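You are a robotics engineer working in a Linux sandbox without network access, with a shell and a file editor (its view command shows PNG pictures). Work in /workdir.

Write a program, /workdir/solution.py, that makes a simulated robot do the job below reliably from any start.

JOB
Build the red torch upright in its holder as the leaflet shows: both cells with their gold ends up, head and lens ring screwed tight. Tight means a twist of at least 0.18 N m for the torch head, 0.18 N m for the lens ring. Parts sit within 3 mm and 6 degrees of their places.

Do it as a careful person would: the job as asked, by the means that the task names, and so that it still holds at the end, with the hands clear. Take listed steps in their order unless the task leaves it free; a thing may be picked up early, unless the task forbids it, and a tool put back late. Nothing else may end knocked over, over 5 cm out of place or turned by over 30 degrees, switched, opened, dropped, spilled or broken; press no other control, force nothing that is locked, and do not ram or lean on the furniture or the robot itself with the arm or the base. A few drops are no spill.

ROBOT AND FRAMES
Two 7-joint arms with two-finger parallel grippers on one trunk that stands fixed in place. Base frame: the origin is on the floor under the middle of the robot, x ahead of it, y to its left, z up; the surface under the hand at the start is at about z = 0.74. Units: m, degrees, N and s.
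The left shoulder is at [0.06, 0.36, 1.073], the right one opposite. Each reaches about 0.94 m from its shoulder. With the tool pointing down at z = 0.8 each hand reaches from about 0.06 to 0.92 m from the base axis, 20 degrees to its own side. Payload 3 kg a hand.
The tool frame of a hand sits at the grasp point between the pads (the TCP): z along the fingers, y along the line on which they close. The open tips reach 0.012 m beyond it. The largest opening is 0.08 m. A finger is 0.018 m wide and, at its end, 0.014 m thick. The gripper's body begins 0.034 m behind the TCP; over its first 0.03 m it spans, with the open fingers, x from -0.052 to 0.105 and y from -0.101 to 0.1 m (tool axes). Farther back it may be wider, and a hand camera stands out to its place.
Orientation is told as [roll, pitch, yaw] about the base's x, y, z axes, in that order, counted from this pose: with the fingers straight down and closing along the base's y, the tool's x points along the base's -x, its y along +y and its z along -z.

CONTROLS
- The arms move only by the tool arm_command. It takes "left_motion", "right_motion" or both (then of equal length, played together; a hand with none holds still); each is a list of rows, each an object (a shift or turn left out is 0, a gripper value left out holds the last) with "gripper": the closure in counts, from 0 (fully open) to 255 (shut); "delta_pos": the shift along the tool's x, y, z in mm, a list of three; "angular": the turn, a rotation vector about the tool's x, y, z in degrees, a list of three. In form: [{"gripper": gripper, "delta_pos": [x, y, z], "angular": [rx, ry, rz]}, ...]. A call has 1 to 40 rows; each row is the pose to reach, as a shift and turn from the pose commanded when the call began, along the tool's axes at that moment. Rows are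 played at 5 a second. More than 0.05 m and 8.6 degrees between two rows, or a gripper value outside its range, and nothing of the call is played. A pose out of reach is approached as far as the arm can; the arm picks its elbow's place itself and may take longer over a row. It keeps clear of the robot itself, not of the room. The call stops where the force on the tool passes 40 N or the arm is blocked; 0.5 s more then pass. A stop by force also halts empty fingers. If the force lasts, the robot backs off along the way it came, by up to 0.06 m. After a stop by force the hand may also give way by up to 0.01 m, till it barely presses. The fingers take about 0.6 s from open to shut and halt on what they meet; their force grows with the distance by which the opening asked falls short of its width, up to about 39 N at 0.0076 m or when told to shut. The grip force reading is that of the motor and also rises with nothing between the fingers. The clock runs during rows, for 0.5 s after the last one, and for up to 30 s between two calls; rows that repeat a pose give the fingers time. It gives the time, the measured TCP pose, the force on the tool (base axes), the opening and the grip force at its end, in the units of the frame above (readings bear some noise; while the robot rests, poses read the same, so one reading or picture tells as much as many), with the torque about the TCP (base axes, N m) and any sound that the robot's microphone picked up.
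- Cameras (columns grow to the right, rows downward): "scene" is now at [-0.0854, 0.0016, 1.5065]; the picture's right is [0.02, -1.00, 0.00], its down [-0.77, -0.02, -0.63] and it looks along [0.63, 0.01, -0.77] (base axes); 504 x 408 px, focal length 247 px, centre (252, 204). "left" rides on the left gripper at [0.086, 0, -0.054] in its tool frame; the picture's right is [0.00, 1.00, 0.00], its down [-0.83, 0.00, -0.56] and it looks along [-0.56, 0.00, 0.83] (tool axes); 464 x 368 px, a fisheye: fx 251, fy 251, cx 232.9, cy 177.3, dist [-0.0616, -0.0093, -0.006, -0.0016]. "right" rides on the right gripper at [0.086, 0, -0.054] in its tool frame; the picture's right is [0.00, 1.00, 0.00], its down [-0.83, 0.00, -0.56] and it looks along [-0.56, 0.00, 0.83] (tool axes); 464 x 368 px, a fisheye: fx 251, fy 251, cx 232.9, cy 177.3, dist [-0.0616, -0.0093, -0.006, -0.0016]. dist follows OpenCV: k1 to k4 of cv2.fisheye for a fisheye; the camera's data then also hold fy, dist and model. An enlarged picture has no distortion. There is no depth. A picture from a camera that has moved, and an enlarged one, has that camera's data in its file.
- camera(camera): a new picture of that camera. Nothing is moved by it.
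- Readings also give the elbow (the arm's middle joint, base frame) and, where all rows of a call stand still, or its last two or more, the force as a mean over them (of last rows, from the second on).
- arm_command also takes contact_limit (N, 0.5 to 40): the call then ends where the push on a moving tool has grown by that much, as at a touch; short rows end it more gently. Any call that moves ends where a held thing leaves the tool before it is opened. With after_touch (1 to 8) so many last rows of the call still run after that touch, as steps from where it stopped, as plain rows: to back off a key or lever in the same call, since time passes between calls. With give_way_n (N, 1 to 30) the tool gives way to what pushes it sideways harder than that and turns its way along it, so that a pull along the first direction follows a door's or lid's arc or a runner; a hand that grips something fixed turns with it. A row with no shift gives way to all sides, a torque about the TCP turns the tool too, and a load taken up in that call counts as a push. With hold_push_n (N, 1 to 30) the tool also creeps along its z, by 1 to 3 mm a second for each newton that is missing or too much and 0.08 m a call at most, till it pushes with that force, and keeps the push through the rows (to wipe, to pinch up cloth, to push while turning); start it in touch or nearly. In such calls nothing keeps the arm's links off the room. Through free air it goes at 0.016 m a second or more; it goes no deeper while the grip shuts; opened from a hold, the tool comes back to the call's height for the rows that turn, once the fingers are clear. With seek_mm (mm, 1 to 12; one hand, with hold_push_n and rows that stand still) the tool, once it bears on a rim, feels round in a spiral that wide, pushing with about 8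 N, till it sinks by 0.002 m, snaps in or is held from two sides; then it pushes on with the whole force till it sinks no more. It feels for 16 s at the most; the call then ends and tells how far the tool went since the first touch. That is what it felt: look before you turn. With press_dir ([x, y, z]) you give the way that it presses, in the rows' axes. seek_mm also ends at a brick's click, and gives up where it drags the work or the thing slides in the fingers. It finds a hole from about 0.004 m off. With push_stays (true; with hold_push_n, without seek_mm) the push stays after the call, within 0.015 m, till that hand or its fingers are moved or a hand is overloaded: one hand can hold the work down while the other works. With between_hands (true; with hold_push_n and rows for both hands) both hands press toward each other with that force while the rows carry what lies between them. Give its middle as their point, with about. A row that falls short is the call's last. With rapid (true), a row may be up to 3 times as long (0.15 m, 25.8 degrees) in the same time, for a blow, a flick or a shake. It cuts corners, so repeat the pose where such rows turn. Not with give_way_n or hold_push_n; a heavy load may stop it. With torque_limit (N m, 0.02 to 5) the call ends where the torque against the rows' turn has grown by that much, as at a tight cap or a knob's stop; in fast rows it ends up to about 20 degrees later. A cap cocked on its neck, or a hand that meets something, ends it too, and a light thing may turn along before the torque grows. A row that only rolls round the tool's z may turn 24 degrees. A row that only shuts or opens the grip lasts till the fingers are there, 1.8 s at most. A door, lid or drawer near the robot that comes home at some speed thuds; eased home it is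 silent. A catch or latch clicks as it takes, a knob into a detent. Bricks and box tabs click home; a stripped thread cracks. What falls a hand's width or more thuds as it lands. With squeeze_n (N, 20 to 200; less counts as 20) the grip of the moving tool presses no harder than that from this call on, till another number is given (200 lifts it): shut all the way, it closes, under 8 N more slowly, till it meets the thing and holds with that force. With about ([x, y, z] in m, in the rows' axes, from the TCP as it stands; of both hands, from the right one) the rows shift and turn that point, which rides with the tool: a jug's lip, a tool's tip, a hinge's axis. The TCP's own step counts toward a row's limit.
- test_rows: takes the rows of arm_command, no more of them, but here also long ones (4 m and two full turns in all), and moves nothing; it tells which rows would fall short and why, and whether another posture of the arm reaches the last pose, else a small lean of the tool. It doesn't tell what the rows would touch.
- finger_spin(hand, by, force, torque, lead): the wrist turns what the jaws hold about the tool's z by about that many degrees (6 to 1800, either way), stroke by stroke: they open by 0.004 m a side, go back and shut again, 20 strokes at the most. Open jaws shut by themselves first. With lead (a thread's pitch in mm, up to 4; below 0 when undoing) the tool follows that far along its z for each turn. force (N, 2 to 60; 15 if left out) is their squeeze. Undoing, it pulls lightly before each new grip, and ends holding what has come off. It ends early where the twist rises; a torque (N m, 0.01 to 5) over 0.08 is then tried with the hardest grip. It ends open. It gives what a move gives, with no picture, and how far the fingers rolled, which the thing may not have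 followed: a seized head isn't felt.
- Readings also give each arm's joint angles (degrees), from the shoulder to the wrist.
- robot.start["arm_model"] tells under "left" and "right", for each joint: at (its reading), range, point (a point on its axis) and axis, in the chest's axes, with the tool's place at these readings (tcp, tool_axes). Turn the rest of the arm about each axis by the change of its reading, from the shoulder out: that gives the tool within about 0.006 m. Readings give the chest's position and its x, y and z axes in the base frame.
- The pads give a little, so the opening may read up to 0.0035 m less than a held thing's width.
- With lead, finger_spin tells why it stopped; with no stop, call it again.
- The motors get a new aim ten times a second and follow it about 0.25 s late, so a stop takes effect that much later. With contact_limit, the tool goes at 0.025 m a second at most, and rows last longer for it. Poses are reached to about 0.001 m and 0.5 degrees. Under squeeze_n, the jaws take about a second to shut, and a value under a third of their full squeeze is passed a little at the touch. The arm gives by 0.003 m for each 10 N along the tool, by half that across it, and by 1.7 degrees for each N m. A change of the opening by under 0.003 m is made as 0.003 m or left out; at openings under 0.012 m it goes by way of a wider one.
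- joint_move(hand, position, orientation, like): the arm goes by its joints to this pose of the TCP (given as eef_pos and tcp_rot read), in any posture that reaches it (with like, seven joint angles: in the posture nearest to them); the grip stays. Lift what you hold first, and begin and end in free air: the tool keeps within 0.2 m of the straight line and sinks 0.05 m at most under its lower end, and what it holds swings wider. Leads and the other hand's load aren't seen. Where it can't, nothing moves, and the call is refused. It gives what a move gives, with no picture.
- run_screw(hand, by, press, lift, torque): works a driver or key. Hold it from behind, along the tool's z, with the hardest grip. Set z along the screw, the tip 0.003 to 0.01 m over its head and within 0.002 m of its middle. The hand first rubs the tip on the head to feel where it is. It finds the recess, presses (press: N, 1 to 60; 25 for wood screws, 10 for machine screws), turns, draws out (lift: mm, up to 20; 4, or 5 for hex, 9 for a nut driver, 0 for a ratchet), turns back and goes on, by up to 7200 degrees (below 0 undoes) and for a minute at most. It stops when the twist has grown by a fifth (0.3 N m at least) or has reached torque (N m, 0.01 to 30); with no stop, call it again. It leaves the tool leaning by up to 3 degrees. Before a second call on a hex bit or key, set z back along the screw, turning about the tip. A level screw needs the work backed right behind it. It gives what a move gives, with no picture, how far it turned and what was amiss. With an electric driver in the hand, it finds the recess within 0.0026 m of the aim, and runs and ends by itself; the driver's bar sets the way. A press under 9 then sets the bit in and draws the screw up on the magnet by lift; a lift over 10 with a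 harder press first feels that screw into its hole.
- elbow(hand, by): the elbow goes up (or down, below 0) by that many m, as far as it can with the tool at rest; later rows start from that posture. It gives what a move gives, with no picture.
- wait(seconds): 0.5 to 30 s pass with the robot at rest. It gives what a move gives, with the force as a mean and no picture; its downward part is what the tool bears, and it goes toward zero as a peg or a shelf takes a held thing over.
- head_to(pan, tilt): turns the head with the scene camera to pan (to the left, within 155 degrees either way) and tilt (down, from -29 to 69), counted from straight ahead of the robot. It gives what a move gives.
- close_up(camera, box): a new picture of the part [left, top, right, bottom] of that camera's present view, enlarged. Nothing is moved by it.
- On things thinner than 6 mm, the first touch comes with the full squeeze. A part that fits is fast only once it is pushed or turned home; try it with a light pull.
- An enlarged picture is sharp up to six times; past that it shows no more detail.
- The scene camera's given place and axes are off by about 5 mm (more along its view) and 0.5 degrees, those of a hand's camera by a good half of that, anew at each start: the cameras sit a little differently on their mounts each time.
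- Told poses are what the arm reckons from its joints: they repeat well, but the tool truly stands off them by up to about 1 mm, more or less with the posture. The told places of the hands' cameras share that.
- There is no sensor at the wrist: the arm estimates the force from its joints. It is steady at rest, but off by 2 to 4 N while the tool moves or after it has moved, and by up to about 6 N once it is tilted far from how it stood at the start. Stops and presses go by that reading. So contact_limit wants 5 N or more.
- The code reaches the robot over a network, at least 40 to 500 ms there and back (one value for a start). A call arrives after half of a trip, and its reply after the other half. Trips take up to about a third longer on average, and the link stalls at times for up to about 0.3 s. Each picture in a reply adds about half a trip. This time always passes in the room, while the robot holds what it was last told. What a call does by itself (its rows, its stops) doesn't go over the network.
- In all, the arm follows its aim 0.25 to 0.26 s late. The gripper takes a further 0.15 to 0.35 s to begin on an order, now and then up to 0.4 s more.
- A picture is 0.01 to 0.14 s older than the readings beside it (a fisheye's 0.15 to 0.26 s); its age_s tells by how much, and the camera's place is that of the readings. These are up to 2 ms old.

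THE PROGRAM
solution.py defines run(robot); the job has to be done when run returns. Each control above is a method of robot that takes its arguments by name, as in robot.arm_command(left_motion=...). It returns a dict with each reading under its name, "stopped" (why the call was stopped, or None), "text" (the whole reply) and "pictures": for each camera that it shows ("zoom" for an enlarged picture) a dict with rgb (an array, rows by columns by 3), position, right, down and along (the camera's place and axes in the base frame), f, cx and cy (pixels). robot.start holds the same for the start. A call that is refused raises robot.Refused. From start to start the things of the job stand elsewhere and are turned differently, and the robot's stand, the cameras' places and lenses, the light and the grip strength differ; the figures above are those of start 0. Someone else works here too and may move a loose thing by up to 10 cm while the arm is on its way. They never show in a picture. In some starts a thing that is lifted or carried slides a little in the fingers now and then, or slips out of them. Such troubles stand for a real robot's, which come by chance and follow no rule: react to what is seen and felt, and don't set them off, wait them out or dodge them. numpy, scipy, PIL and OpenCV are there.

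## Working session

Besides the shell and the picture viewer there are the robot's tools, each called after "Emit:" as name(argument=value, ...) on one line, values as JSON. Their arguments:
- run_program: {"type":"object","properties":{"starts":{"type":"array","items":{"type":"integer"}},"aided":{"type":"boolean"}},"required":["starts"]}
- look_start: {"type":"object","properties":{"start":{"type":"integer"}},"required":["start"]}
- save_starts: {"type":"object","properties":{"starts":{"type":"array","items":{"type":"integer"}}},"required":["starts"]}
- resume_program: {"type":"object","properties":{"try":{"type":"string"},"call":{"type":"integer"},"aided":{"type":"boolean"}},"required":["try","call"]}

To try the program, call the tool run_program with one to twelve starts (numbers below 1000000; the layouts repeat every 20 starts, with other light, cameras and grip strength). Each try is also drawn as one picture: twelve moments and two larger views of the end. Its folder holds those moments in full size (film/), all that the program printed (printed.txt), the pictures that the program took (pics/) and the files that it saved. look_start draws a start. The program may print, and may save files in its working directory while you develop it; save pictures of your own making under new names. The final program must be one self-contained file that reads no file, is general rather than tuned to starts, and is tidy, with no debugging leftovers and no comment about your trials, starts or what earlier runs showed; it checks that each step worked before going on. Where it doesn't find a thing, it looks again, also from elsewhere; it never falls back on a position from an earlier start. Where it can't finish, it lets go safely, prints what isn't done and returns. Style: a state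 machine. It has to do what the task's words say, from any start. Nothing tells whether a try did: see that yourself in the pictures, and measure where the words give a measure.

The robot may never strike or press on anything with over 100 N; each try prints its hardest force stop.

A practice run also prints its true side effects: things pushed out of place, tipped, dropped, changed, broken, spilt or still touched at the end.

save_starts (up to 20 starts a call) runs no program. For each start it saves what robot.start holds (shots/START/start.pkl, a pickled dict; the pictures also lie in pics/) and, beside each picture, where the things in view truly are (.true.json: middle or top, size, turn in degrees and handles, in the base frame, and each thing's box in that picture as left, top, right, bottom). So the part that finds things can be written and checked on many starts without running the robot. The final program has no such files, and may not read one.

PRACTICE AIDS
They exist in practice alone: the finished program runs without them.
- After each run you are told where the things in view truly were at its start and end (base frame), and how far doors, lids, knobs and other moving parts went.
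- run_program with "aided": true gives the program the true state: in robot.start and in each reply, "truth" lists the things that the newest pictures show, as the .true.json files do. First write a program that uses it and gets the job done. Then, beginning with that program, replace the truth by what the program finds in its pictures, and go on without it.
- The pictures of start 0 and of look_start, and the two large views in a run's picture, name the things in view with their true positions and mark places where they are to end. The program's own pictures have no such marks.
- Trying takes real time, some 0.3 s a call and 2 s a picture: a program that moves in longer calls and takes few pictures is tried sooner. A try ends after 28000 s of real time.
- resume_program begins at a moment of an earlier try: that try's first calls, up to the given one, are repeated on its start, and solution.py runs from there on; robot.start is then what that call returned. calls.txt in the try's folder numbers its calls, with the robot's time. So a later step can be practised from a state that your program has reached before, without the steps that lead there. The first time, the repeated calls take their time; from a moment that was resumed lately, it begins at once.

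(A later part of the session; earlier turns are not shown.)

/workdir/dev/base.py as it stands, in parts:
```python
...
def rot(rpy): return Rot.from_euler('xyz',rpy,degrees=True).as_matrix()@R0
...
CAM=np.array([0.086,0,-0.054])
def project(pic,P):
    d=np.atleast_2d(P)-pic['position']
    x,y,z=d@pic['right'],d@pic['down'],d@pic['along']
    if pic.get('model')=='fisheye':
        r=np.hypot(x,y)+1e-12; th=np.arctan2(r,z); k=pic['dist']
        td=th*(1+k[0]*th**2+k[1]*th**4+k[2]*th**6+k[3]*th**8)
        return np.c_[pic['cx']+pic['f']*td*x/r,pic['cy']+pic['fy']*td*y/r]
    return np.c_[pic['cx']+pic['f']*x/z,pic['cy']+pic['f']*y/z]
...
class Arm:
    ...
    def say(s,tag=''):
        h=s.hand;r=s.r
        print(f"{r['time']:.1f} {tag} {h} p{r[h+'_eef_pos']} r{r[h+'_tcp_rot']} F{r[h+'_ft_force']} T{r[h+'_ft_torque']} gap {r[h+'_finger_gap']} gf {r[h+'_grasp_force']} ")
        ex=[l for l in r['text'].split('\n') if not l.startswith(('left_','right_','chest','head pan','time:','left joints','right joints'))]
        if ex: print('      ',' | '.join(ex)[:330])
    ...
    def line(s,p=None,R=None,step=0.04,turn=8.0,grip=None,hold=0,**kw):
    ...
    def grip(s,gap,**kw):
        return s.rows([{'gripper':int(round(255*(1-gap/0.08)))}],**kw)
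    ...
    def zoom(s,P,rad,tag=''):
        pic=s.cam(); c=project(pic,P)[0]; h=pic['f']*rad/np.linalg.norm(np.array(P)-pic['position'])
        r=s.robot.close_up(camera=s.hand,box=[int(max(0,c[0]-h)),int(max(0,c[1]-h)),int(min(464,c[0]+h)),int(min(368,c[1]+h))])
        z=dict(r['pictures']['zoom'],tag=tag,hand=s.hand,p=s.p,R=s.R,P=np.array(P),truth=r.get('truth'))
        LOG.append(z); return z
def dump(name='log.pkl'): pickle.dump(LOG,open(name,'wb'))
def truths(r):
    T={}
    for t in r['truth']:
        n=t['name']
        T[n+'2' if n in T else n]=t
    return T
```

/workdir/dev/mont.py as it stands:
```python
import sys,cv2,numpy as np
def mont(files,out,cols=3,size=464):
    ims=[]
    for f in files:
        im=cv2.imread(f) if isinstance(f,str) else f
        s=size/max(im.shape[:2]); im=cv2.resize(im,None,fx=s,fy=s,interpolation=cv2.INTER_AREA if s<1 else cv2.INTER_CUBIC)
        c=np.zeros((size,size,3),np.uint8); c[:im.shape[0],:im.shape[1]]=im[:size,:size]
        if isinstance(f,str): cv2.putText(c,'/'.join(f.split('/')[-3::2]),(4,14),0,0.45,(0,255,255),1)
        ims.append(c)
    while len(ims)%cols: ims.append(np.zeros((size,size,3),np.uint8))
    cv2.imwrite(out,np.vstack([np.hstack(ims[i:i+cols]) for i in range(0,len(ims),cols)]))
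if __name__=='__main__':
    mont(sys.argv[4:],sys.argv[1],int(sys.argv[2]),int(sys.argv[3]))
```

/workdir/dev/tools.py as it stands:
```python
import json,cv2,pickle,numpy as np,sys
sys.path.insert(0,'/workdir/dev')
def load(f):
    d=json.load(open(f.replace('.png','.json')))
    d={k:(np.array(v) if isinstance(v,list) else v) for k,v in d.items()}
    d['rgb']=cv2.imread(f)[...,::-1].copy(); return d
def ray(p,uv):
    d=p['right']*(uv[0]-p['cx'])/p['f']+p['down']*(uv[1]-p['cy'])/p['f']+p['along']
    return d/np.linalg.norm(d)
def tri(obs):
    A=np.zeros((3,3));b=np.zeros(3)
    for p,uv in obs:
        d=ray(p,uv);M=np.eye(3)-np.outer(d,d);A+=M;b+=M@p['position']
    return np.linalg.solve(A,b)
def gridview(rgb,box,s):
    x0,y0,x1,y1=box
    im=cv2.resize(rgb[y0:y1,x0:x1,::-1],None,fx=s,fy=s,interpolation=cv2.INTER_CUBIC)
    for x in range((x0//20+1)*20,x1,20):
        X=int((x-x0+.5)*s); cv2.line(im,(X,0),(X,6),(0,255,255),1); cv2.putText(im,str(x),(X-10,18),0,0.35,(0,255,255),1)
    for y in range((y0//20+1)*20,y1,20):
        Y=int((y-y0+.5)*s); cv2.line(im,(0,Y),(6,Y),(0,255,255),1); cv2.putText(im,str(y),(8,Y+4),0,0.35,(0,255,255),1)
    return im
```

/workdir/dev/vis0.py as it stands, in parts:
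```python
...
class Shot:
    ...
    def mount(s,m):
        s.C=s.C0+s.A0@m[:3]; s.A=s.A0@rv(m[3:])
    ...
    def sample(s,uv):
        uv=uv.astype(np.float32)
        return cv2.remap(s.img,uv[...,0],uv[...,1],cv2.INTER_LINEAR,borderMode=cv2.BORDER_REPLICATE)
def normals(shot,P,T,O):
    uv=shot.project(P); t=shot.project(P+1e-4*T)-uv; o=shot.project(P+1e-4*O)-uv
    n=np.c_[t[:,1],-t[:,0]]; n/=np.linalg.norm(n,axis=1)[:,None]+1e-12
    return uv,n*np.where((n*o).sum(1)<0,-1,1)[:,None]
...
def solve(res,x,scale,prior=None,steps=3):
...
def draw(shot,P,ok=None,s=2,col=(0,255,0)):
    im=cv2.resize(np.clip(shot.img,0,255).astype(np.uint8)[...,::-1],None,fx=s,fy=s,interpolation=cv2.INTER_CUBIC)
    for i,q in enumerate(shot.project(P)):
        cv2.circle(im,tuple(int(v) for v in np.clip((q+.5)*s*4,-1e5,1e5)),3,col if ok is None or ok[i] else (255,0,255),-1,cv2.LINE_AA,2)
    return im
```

Emit:
resume_program(try="007_start8", call=119, aided=true)

```text
start 8: the program ran to its end; ended at 494 s after 67 calls; force stops 0; side effects: none; picture: runs/008_start8/film.png
truly, at the start (base frame, m): torch barrel middle [0.513, 0.028, 0.808], turned 66.0 degrees; round cell middle [0.702, 0.096, 0.765], turned 33.0 degrees; round cell middle [0.688, 0.185, 0.765], turned 131.0 degrees; lamp insert middle [0.627, 0.051, 0.75], turned 59.0 degrees; mirror cup middle [0.715, -0.131, 0.758], turned 177.0 degrees; torch head middle [0.568, -0.045, 0.765], turned 92.0 degrees; lens ring middle [0.684, -0.321, 0.749], turned -175.0 degrees; lantern globe middle [0.59, -0.425, 0.782], turned -90.0 degrees; diffuser middle [0.58, -0.53, 0.775], turned -90.0 degrees; lantern hood middle [0.74, -0.46, 0.763], turned -90.0 degrees; thumb nut middle [0.55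, -0.62, 0.748], turned -90.0 degrees
truly, at the end (base frame, m): torch barrel middle [0.68, -0.07, 0.818], turned 91.0 degrees; mirror cup middle [0.68, -0.07, 0.917], turned 58.0 degrees; torch head middle [0.68, -0.07, 0.901], turned 96.0 degrees; lens ring middle [0.68, -0.07, 0.929], turned 91.0 degrees; leaflet middle [0.976, -0.151, 0.873], turned -84.0 degrees; lantern globe middle [0.59, -0.425, 0.782], turned -90.0 degrees
hing, up to 8 N | stops so far: 1 | stopped in row 11 (right hand): the force on the tool changed by as much as was asked; the commanded pose now lies on the row's line, as far along as the tool got
   TRUE mirror cup ([0.679, -0.07, 0.923], 57.0, 0, [0.905, 0.942])
   TRUE mirror cup ([0.68, -0.07, 0.917], 58.0, 0, [0.899, 0.935])
360.2 down right p[0.6839, -0.3213, 0.7566] r[0.2, 0.2, 90.0] F[-1.0, 0.1, 1.1] T[0.0, -0.01, 0.07] gap 0.0796 gf 0.0 
       the left forearm leant on something, up to 8 N | stops so far: 1
362.6 grip lens ring right p[0.6838, -0.3216, 0.7564] r[0.2, 0.1, 90.0] F[-1.1, 0.3, 1.1] T[-0.01, -0.02, 0.07] gap 0.0551 gf 27.2 
       the left forearm leant on something, up to 7 N | stops so far: 1
366.4 lifted right p[0.6837, -0.3204, 1.0] r[0.3, 0.1, 90.1] F[-0.7, -0.5, -2.0] T[-0.06, -0.08, 0.25] gap 0.0551 gf 27.7 
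       the left forearm leant on something, up to 8 N | stops so far: 1
385.6 put lens ring right p[0.6807, -0.0703, 0.9405] r[0.0, 0.1, 0.0] F[-1.2, -0.2, 1.1] T[0.18, -0.25, 0.13] gap 0.0551 gf 27.3 
       stops so far: 2 | stopped in row 10 (right hand): the force on the tool changed by as much as was asked; the commanded pose now lies on the row's line, as far along as the tool got
   TRUE lens ring ([0.681, -0.07, 0.934], 95.0, 0, [0.924, 0.943])
415.8 spin right p[0.6798, -0.0706, 0.9395] r[0.2, 0.3, 0.0] F[-0.9, -0.2, 0.5] T[-0.11, -0.15, 0.17] gap 0.07 gf 0.0 
       the left forearm leant on something, up to 7 N | stops so far: 2 | fingers rolled: 360.0 | strokes: 3
   TRUE lens ring ([0.68, -0.07, 0.932], 96.0, 0, [0.923, 0.941])
446.1 spin right p[0.6811, -0.0701, 0.9382] r[0.9, 0.1, -0.3] F[-1.9, -0.3, -0.3] T[0.09, -0.17, 0.11] gap 0.07 gf 0.1 
       the left forearm leant on something, up to 7 N | stops so far: 2 | fingers rolled: 360.0 | strokes: 3
   TRUE lens ring ([0.68, -0.07, 0.931], 95.0, 0, [0.921, 0.94])
476.6 spin right p[0.6802, -0.0711, 0.9373] r[0.9, -0.1, -0.5] F[-0.8, -0.2, 0.1] T[-0.01, -0.16, 0.23] gap 0.07 gf 0.1 
       the left forearm leant on something, up to 6 N | stops so far: 2 | fingers rolled: 360.0 | strokes: 3
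   TRUE lens ring ([0.68, -0.07, 0.929], 97.0, 0, [0.92, 0.938])
490.7 spin right p[0.6805, -0.0712, 0.9374] r[0.7, 0.2, -11.3] F[-1.1, 0.3, 1.2] T[-0.04, -0.01, 0.13] gap 0.0697 gf 0.0 
       stops so far: 2 | fingers rolled: 2.0 | strokes: 2 | stopped: the twist at the wrist rose to the torque asked for
   TRUE lens ring ([0.68, -0.07, 0.929], 91.0, 0, [0.92, 0.938])
```

```bash
cd /workdir; cut -c1-300 runs/008*/printed.txt | head -14;  Z=($(ls runs/008_start8/pics/*zoom.png)); echo ${#Z[@]}; python3 dev/mont.py view/a.png 4 464 ${Z[@]}
```

```text
296.9  left p[0.5, 0.1069, 1.1614] r[0.5, -55.7, -90.3] F[-2.3, -1.5, -0.4] T[-0.32, -0.29, -0.04] gap 0.0428 gf 0.1 
306.6  right p[0.7495, -0.1901, 0.899] r[0.0, -19.8, 119.5] F[-1.7, -0.4, -0.9] T[-0.03, -0.13, 0.21] gap 0.0673 gf 0.2 
310.9  right p[0.7256, -0.1481, 0.8319] r[-0.2, -20.0, 120.3] F[-1.0, -0.1, -1.6] T[0.09, -0.1, 0.23] gap 0.0673 gf 0.0 
315.7  right p[0.7152, -0.1308, 0.7749] r[0.1, -20.2, 119.9] F[-2.4, -0.3, -1.0] T[0.12, -0.36, 0.28] gap 0.0673 gf 0.0 
318.3 grip right p[0.7152, -0.131, 0.7749] r[0.2, -20.2, 119.9] F[-2.3, -0.3, -1.1] T[0.12, -0.35, 0.28] gap 0.0466 gf 19.1 
322.0  right p[0.7499, -0.1907, 1.0303] r[0.2, -20.2, 119.9] F[-2.6, 0.0, -1.4] T[-0.02, -0.22, 0.11] gap 0.0466 gf 18.6 
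341.7 put right p[0.6794, -0.0702, 0.9404] r[0.1, -20.2, 0.2] F[0.4, 0.0, 2.2] T[-0.12, 0.07, 0.1] gap 0.0466 gf 19.1 
       the left forearm leant on something, up to 8 N | stops so far: 1 | stopped in row 11 (right hand): the force on the tool changed by as much as was asked; the commanded pose now lies on the row's line, as far along as the tool got
   TRUE mirror cup ([0.679, -0.07, 0.923], 57.0, 0, [0.905, 0.942])
   TRUE mirror cup ([0.68, -0.07, 0.917], 58.0, 0, [0.899, 0.935])
360.2 down right p[0.6839, -0.3213, 0.7566] r[0.2, 0.2, 90.0] F[-1.0, 0.1, 1.1] T[0.0, -0.01, 0.07] gap 0.0796 gf 0.0 
       the left forearm leant on something, up to 8 N | stops so far: 1
362.6 grip lens ring right p[0.6838, -0.3216, 0.7564] r[0.2, 0.1, 90.0] F[-1.1, 0.3, 1.1] T[-0.01, -0.02, 0.07] gap 0.0551 gf 27.2 
       the left forearm leant on something, up to 7 N | stops so far: 1
17
```

View /workdir/view/a.png

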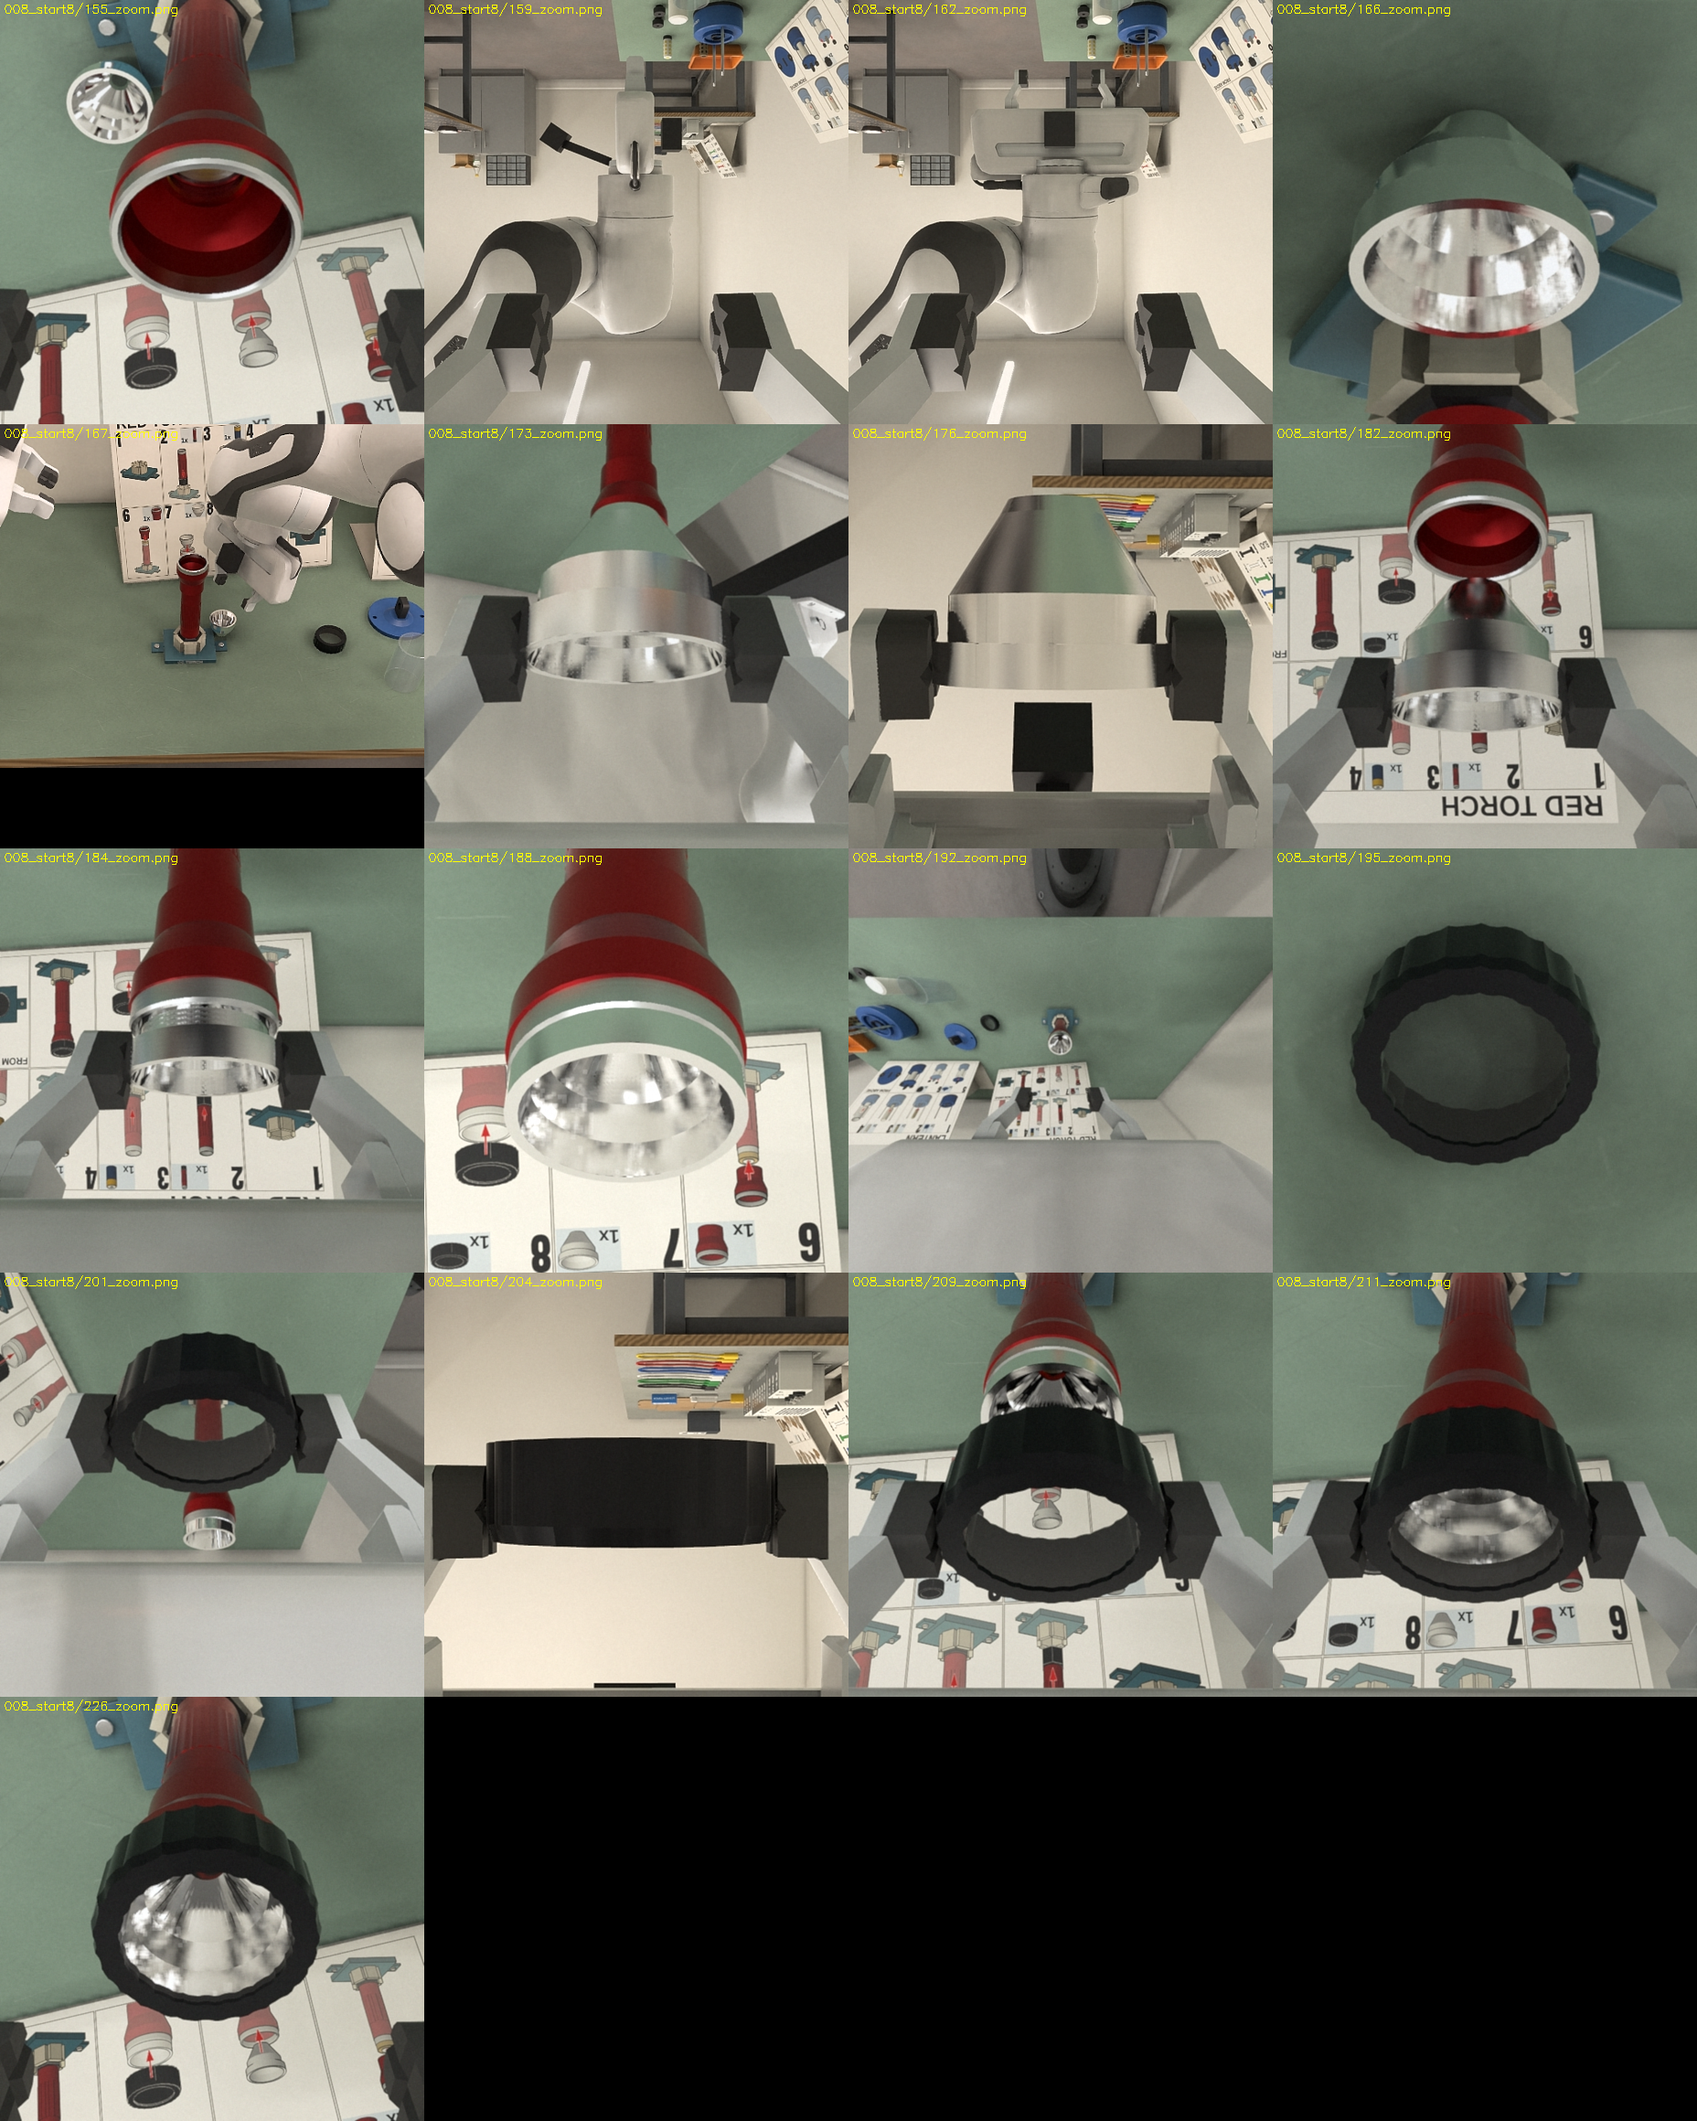

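```bash
cd /workdir; python3 - <<'EOF'
import sys; sys.path.insert(0,'dev')
from tools import *
from base import *
L=pickle.load(open('runs/008_start8/log.pkl','rb'))
ims=[]
for z,ax in ((L[1],0),(L[2],1)):
    # orthographic-like resample on the plane y=-0.25 through the right TCP
    g=np.arange(-0.16,0.16,0.0004); h=np.arange(0.30,-0.03,-0.0004)
    X,Z=np.meshgrid(g,h); P=np.c_[0.5+X.ravel(),np.full(X.size,-0.25),1.0+Z.ravel()]
    uv=project(z,P).reshape(*X.shape,2).astype(np.float32)-.5
    im=cv2.remap(z['rgb'][...,::-1],uv[...,0],uv[...,1],cv2.INTER_CUBIC)
    for v in np.arange(-0.14,0.15,0.02):
        x=int((v+.16)/.0004); cv2.line(im,(x,0),(x,im.shape[0]),(0,200,0),1); cv2.putText(im,str(int(round(v*1000))),(x+1,12),0,.4,(0,0,255))
    for v in np.arange(-0.02,0.3,0.02):
        y=int((.3-v)/.0004); cv2.line(im,(0,y),(im.shape[1],y),(0,200,0),1); cv2.putText(im,str(int(round(v*1000))),(1,y-2),0,.4,(0,0,255))
    ims.append(im)
cv2.imwrite('view/a.png',np.hstack(ims))
EOF
ls runs/008_start8/film
```

```text
00_90s.png
01_109s.png
02_128s.png
03_154s.png
04_205s.png
05_285s.png
06_301s.png
07_343s.png
08_386s.png
09_416s.png
10_477s.png
11_494s.png
```

View /workdir/view/a.png

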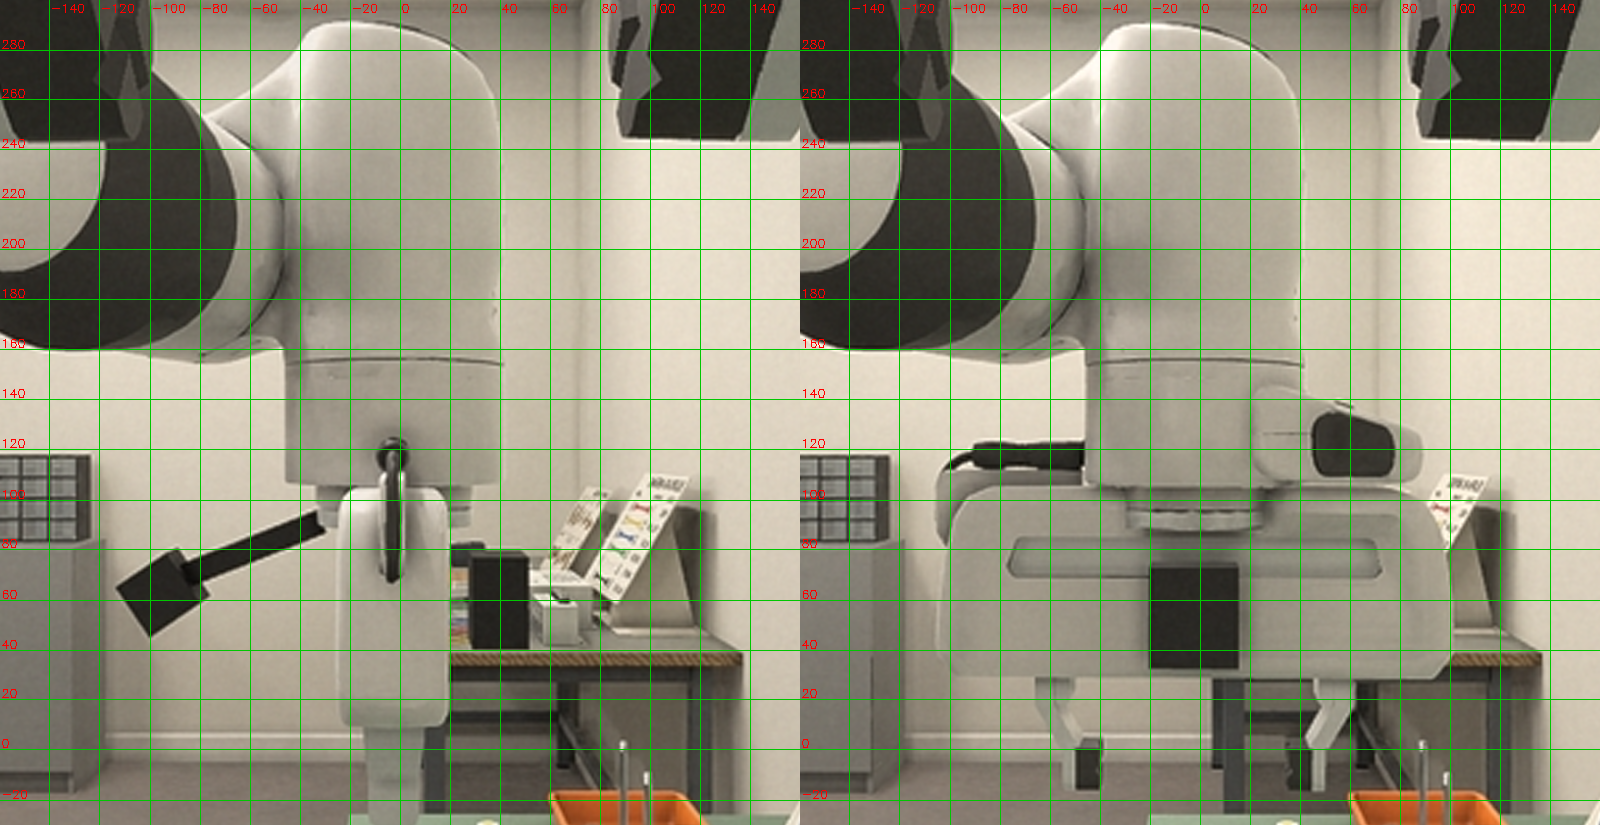

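View /workdir/runs/008_start8/film.png

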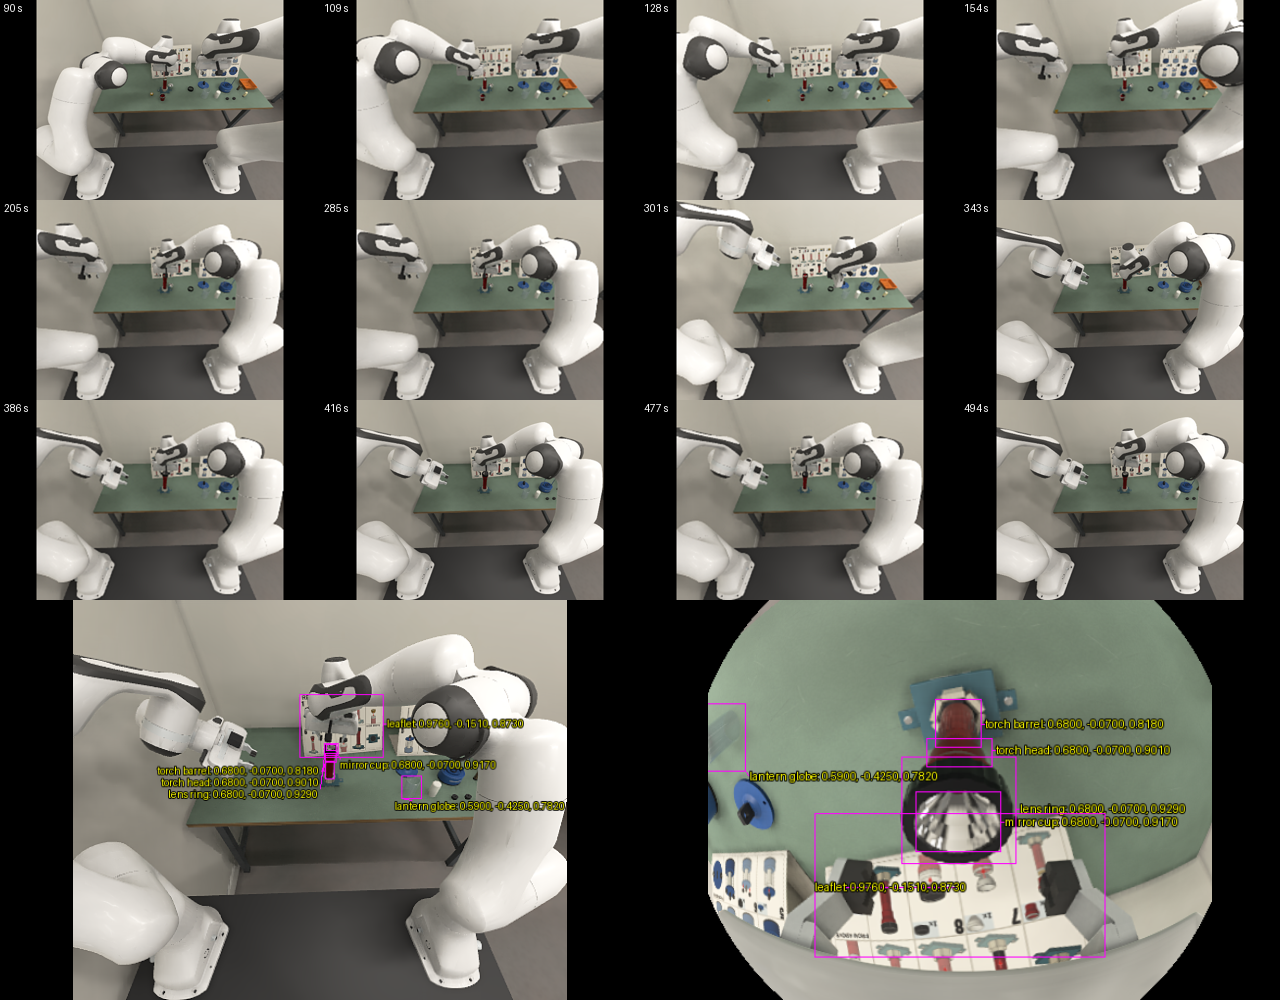

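```bash
cd /workdir
cat > dev/prof.py <<'EOF'
import sys; sys.path.insert(0,'/workdir/dev')
from tools import *
from vis0 import *
from mont import mont
np.set_printoptions(precision=2,suppress=True,linewidth=200)
M={'left':np.r_[np.array([1.87,.47,1.53])/1000,np.radians([0,.14,.02])],'right':np.r_[np.array([.69,1.72,-1.27])/1000,np.radians([0,-.05,-.07])]}
def S3(n): s=Shot(load(f'runs/003_start8/pics/{n:03d}_zoom.png')); s.mount(M['left']); return s
LOGS=sum([pickle.load(open(f'runs/{r}_start8/log.pkl','rb')) for r in ('006','007','008')],[])
def SL(tag,k=0):
    z=[z for z in LOGS if z['tag']==tag][k]; s=Shot(z); s.mount(M[z['hand']]); s.z=z; return s
def edges_any(shot,P,T,O,reach):
    uv,n=normals(shot,P,T,O); s=np.arange(-reach-1.5,reach+1.51,0.5)
    v=shot.sample(uv[:,None]+s[None,:,None]*n[:,None]); g=np.linalg.norm(v[:,:-4]-v[:,4:],axis=2)/2; s=s[2:-2]
    peak=(g[:,1:-1]>=g[:,:-2])&(g[:,1:-1]>g[:,2:]); sc=np.where(peak,g[:,1:-1],0)*np.exp(-0.5*(s[1:-1]/reach)**2)
    k=sc.argmax(1)+1;i=np.arange(len(P));a,b,c=g[i,k-1],g[i,k],g[i,k+1]
    d=s[k]+0.5*np.clip(0.5*(a-c)/np.minimum(a-2*b+c,-1e-6),-1,1)
    return uv+d[:,None]*n,n,sc.max(1)>3
def unwrap(shot,p,z0,z1,r1,res=0.0001):
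    """picture resampled on the plane through the axis, facing the camera"""
    v=shot.C-p; v[2]=0; v/=np.linalg.norm(v); t=np.array([-v[1],v[0],0])
    X,Z=np.meshgrid(np.arange(-r1,r1,res),np.arange(z1,z0,-res))
    return shot.sample(shot.project(p+X[...,None]*t+Z[...,None]*[0,0,1.]))
def ringpts(shot,p,r,z,part,n=60):
    v=shot.C-p; a0=np.arctan2(v[1],v[0])
    a=a0+{'all':np.linspace(-np.pi,np.pi,n,endpoint=False),'near':np.linspace(-1.15,1.15,n//2),'far':np.pi+np.linspace(-1.7,1.7,n//2)}[part]
    u=np.c_[np.cos(a),np.sin(a),0*a]; return p+r*u+[0,0,z],u[:,[1,0,2]]*[-1,1,0],u
def fit(shots,p0,circles,ztop,iters=(10,6,4,3,2,2)):
    C=np.array([c[:2] for c in circles])/1000; parts=[c[2] for c in circles]
    def pos(x,i): return x[3*i:3*i+3]
    k=3*len(shots); x=np.r_[np.concatenate(p0),C.ravel()]; x0=x.copy()
    sig=np.r_[np.tile([.003,.003,.003],len(shots)),np.tile([.001,.002],len(C))]; sig[k+1]=1e-6
    for it,reach in enumerate(iters):
        obs=[]
        for i,s in enumerate(shots):
            for j,(r,z) in enumerate(x[k:].reshape(-1,2)):
                P,T,O=ringpts(s,pos(x,i),r,z,parts[j]); q,n,ok=edges_any(s,P,T,O,reach); obs.append((i,j,O,q,n,ok))
        def res(x): return np.concatenate([((shots[i].project(pos(x,i)+x[k+2*j]*O+[0,0,x[k+2*j+1]])-q)*n).sum(1)[ok] for i,j,O,q,n,ok in obs]+[(pos(x,i)-pos(x,0))*SAME for i in range(1,len(shots))])
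        sg=sig.copy()
        if it<2: sg[k:]=1e-6
        x,H=solve(res,x,reach/3,prior=(x0,sg/10))
    print('pos',x[:k]*1000); print('circles',x[k:].reshape(-1,2).T*1000)
    ims=[]
    for i,s in enumerate(shots):
        P=np.vstack([ringpts(s,pos(x,i),r,z,parts[j],36)[0] for j,(r,z) in enumerate(x[k:].reshape(-1,2))])
        uv=s.project(P);lo=np.maximum(uv.min(0)-12,0).astype(int)*3;hi=(uv.max(0)+12).astype(int)*3
        ims.append(draw(s,P,s=3)[lo[1]:hi[1],lo[0]:hi[0]])
    return ims
SAME=3000
if __name__=='__main__':
    A=np.array; ims=[]
    print('cell'); p=A([.702,.0965,.738]); ims+=fit([S3(27),S3(31),SL('round cell table')],[p]*3,[(10.6,48.7,'all'),(12.8,47.8,'far'),(13,36,'near'),(12.7,0.5,'near')],0)
    print('lamp'); p=A([.627,.0515,.738]); ims+=fit([S3(34),S3(38),SL('lamp insert table')],[p]*3,[(9,18,'all'),(15.3,16.3,'far'),(13,0.3,'near')],0)[1:]
    print('head'); p=A([.568,-.0445,.738]); ims+=fit([S3(46),S3(50)],[p]*2,[(21.5,51,'all'),(23.7,50.5,'all'),(24.5,44,'near'),(19,0.3,'near')],0)
    print('barrel'); p=A([.513,.0285,.738]); ims+=fit([S3(19),S3(23),SL('torch barrel table')],[p]*3,[(13.8,136,'all'),(15.6,135.5,'all'),(16.2,126,'near')],0)[:2]
    mont(ims,'view/a.png',3,600)
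EOF
python3 dev/prof.py
```

```text
cell
pos [701.16  96.55 738.24 701.7   96.55 737.81 701.61  96.38 737.33]
circles [[10.48 13.03 13.21 12.91]
 [48.7  47.77 35.86  0.27]]
lamp
pos [625.69  51.14 737.55 626.62  51.84 737.5  626.16  51.45 737.45]
circles [[ 9.02 15.33 12.87]
 [18.   16.2   0.76]]
head
pos [567.45 -44.81 737.76 567.47 -43.87 737.98]
circles [[21.59 23.69 24.6  19.1 ]
 [51.   50.57 43.85  0.04]]
barrel
pos [511.82  28.3  737.57 512.76  28.93 737.56 512.23  28.72 737.52]
circles [[ 13.88  15.75  16.18]
 [136.   135.16 126.14]]
```

View /workdir/view/a.png

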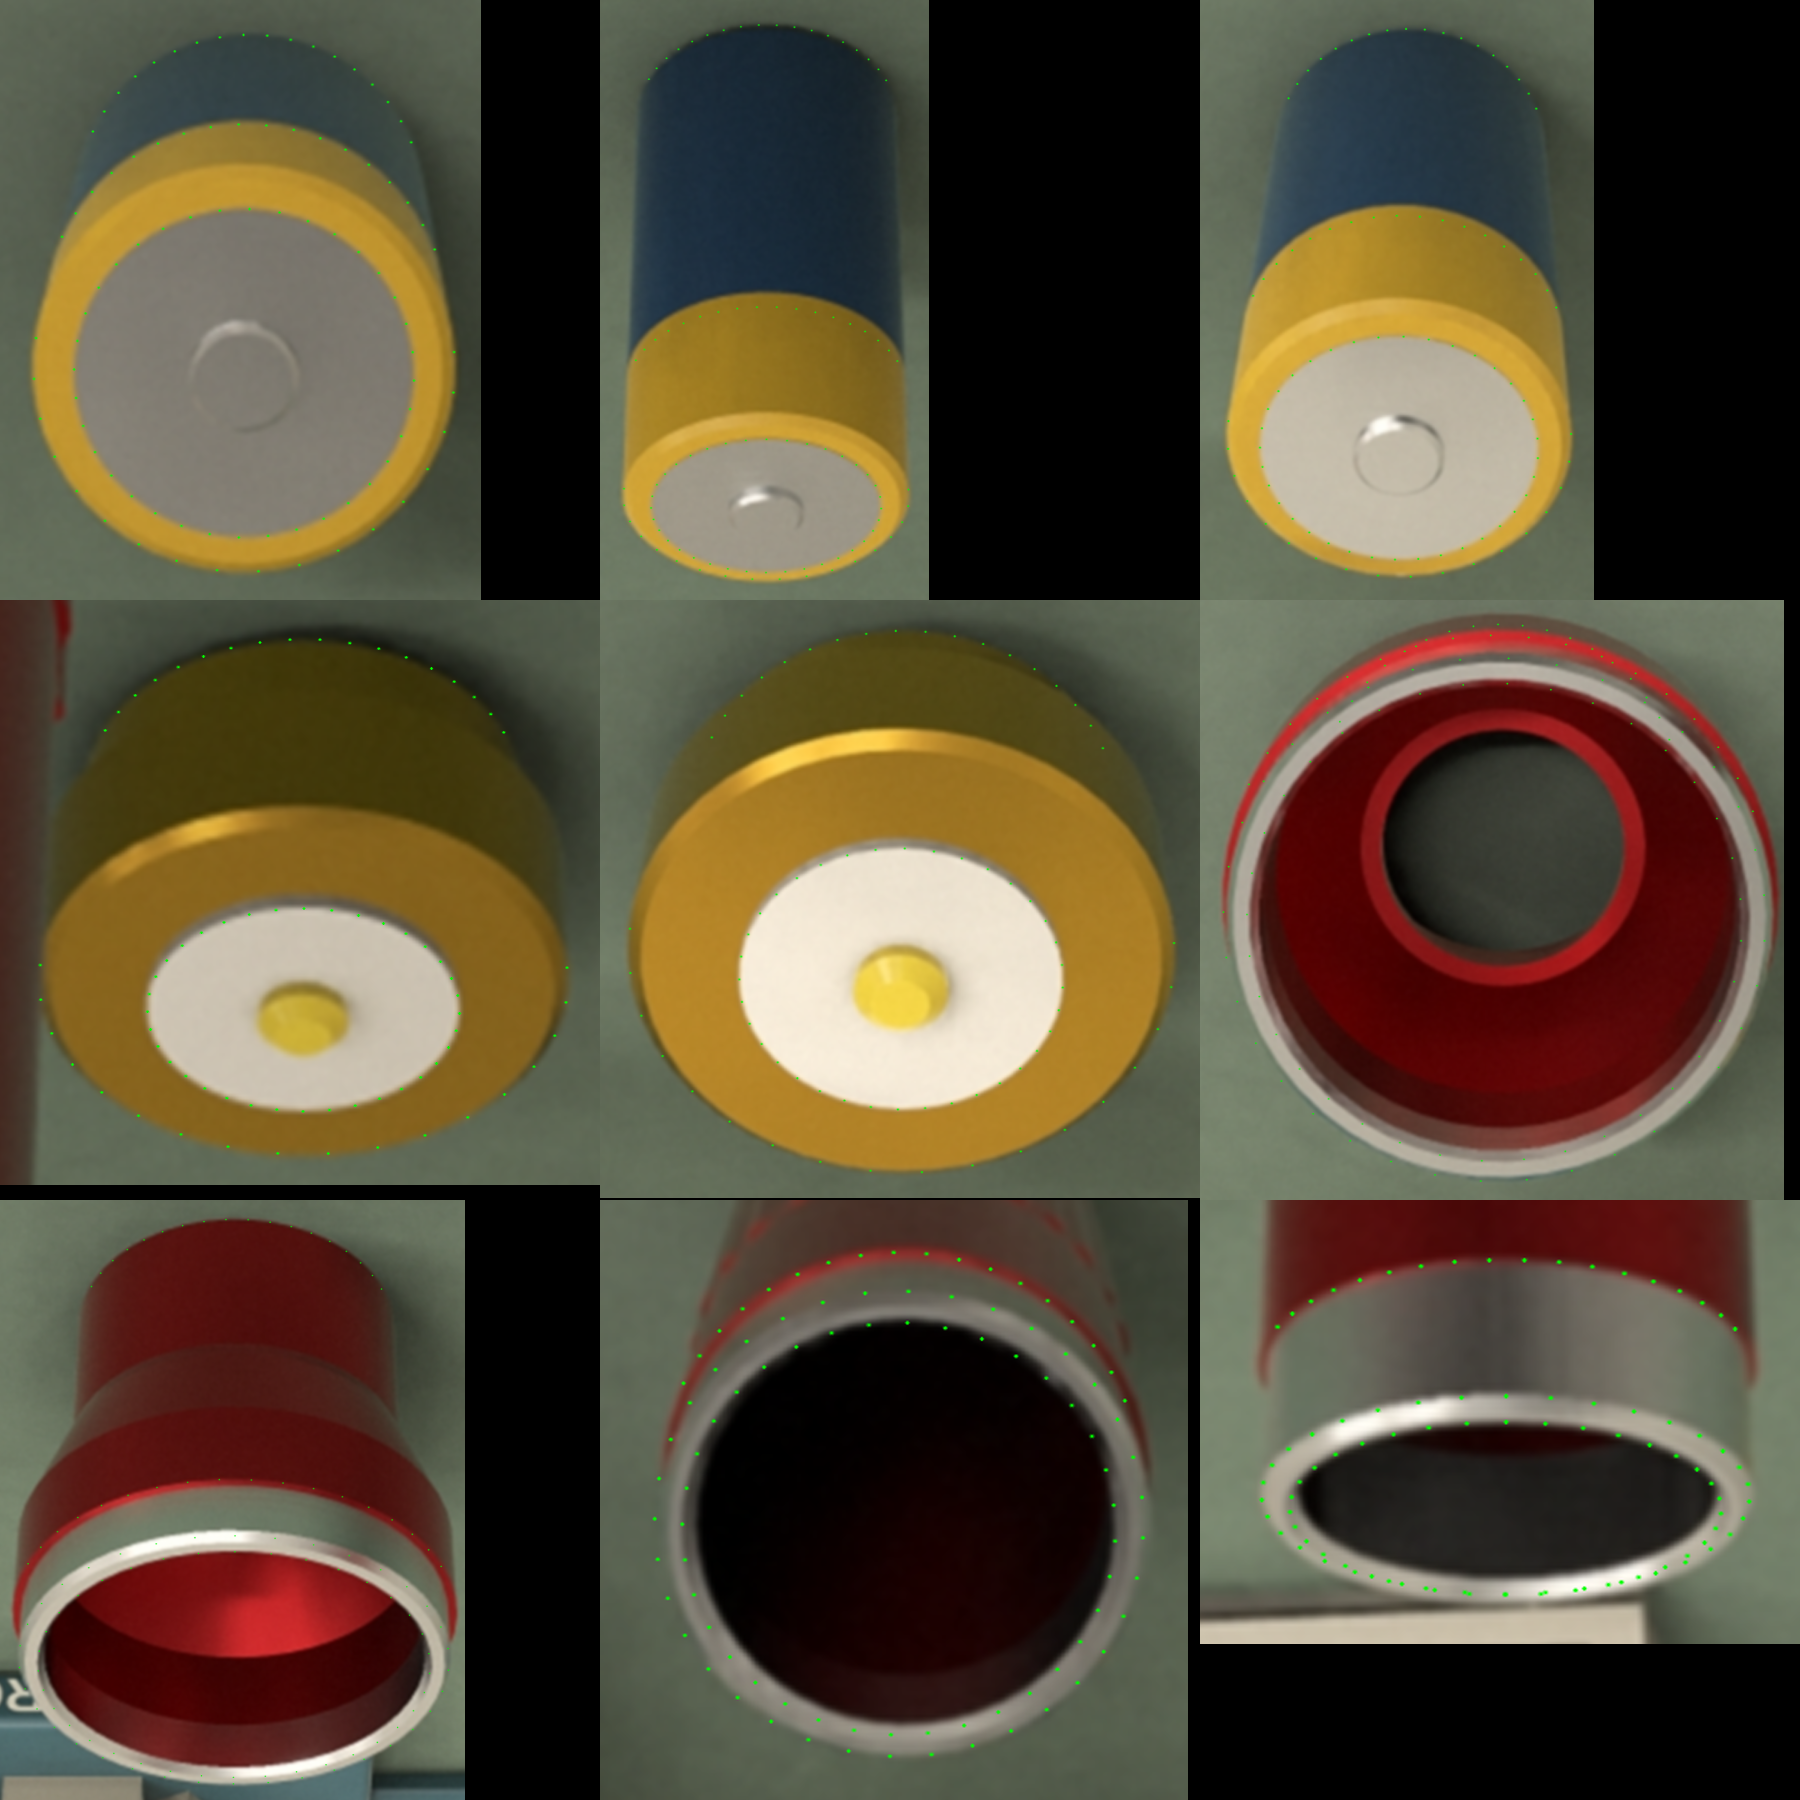

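```bash
cd /workdir && cat dev/base.py > solution.py; cat >> solution.py <<'EOF'
def run(robot):
    L=Arm(robot,'left');A=Arm(robot,'right')
    T=truths(robot.start)
    print({k:v['centre'] for k,v in T.items()})
    for n,h,w,g in (('torch barrel',.136,.033,.122),('round cell',.05,.026,.048),('lamp insert',.02,.031,.021),('torch head',.051,.05,.041),('mirror cup',.036,.047,.036),('lens ring',.018,.056,.016)):
        P=np.array(T[n]['centre']);yaw=90 if n in('lens ring',) else 0
        L.line([0.45,0.38,1.15],rot([0,0,0]))
        A.line([P[0],P[1],1.06],rot([0,0,yaw]),grip=int(255*(1-min(.08,w+0.02)/.08)));A.line([P[0],P[1],0.74+g+.03]);A.line([P[0],P[1],0.74+g],step=.01)
        A.grip(0,squeeze_n=30);A.line([P[0],P[1],1.06])
        if A.r['stopped']: A.say(n);A.grip(.08);continue
        A.line([0.5,-0.12,1.02],rot([0,0,0]));A.line(R=rot([90,0,0]))
        c=A.p+[0,g-h/2,0]
        R=rot([0,34.25,-90]);L.line([0.5,0.25,1.2],rot([0,0,-90]));L.line(c+[0,0,0.3 if h>.1 else .24]-R@CAM,R)
        z=L.zoom(c,0.08 if h>.1 else 0.036,n+' side');z['Ap']=A.p;z['AR']=A.R;z['g']=g
        L.line([0.5,0.25,1.2],rot([0,0,-90]))
        R=rot([0,-70,-90]);L.line(A.p+[0,g+.1,0.04],R);L.zoom(A.p+[0,g,0],0.036,n+' bottom');L.say(n)
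        if n=='lens ring': A.say();print(A.r['left_joint angles'],A.r['right_joint angles'],A.r['left_elbow'],A.r['right_elbow'])
        L.line([0.45,0.38,1.15],rot([0,0,0]))
        A.line([0.5,-0.12,1.06],rot([0,0,0]));A.line([P[0],P[1],1.06],rot([0,0,yaw]));A.line([P[0],P[1],0.74+g+.02]);A.line([P[0],P[1],0.74+g-.003],step=.005,contact_limit=6);A.grip(w+.015);A.line([P[0],P[1],1.06])
    dump()
EOF
```

```text
(no output)
```

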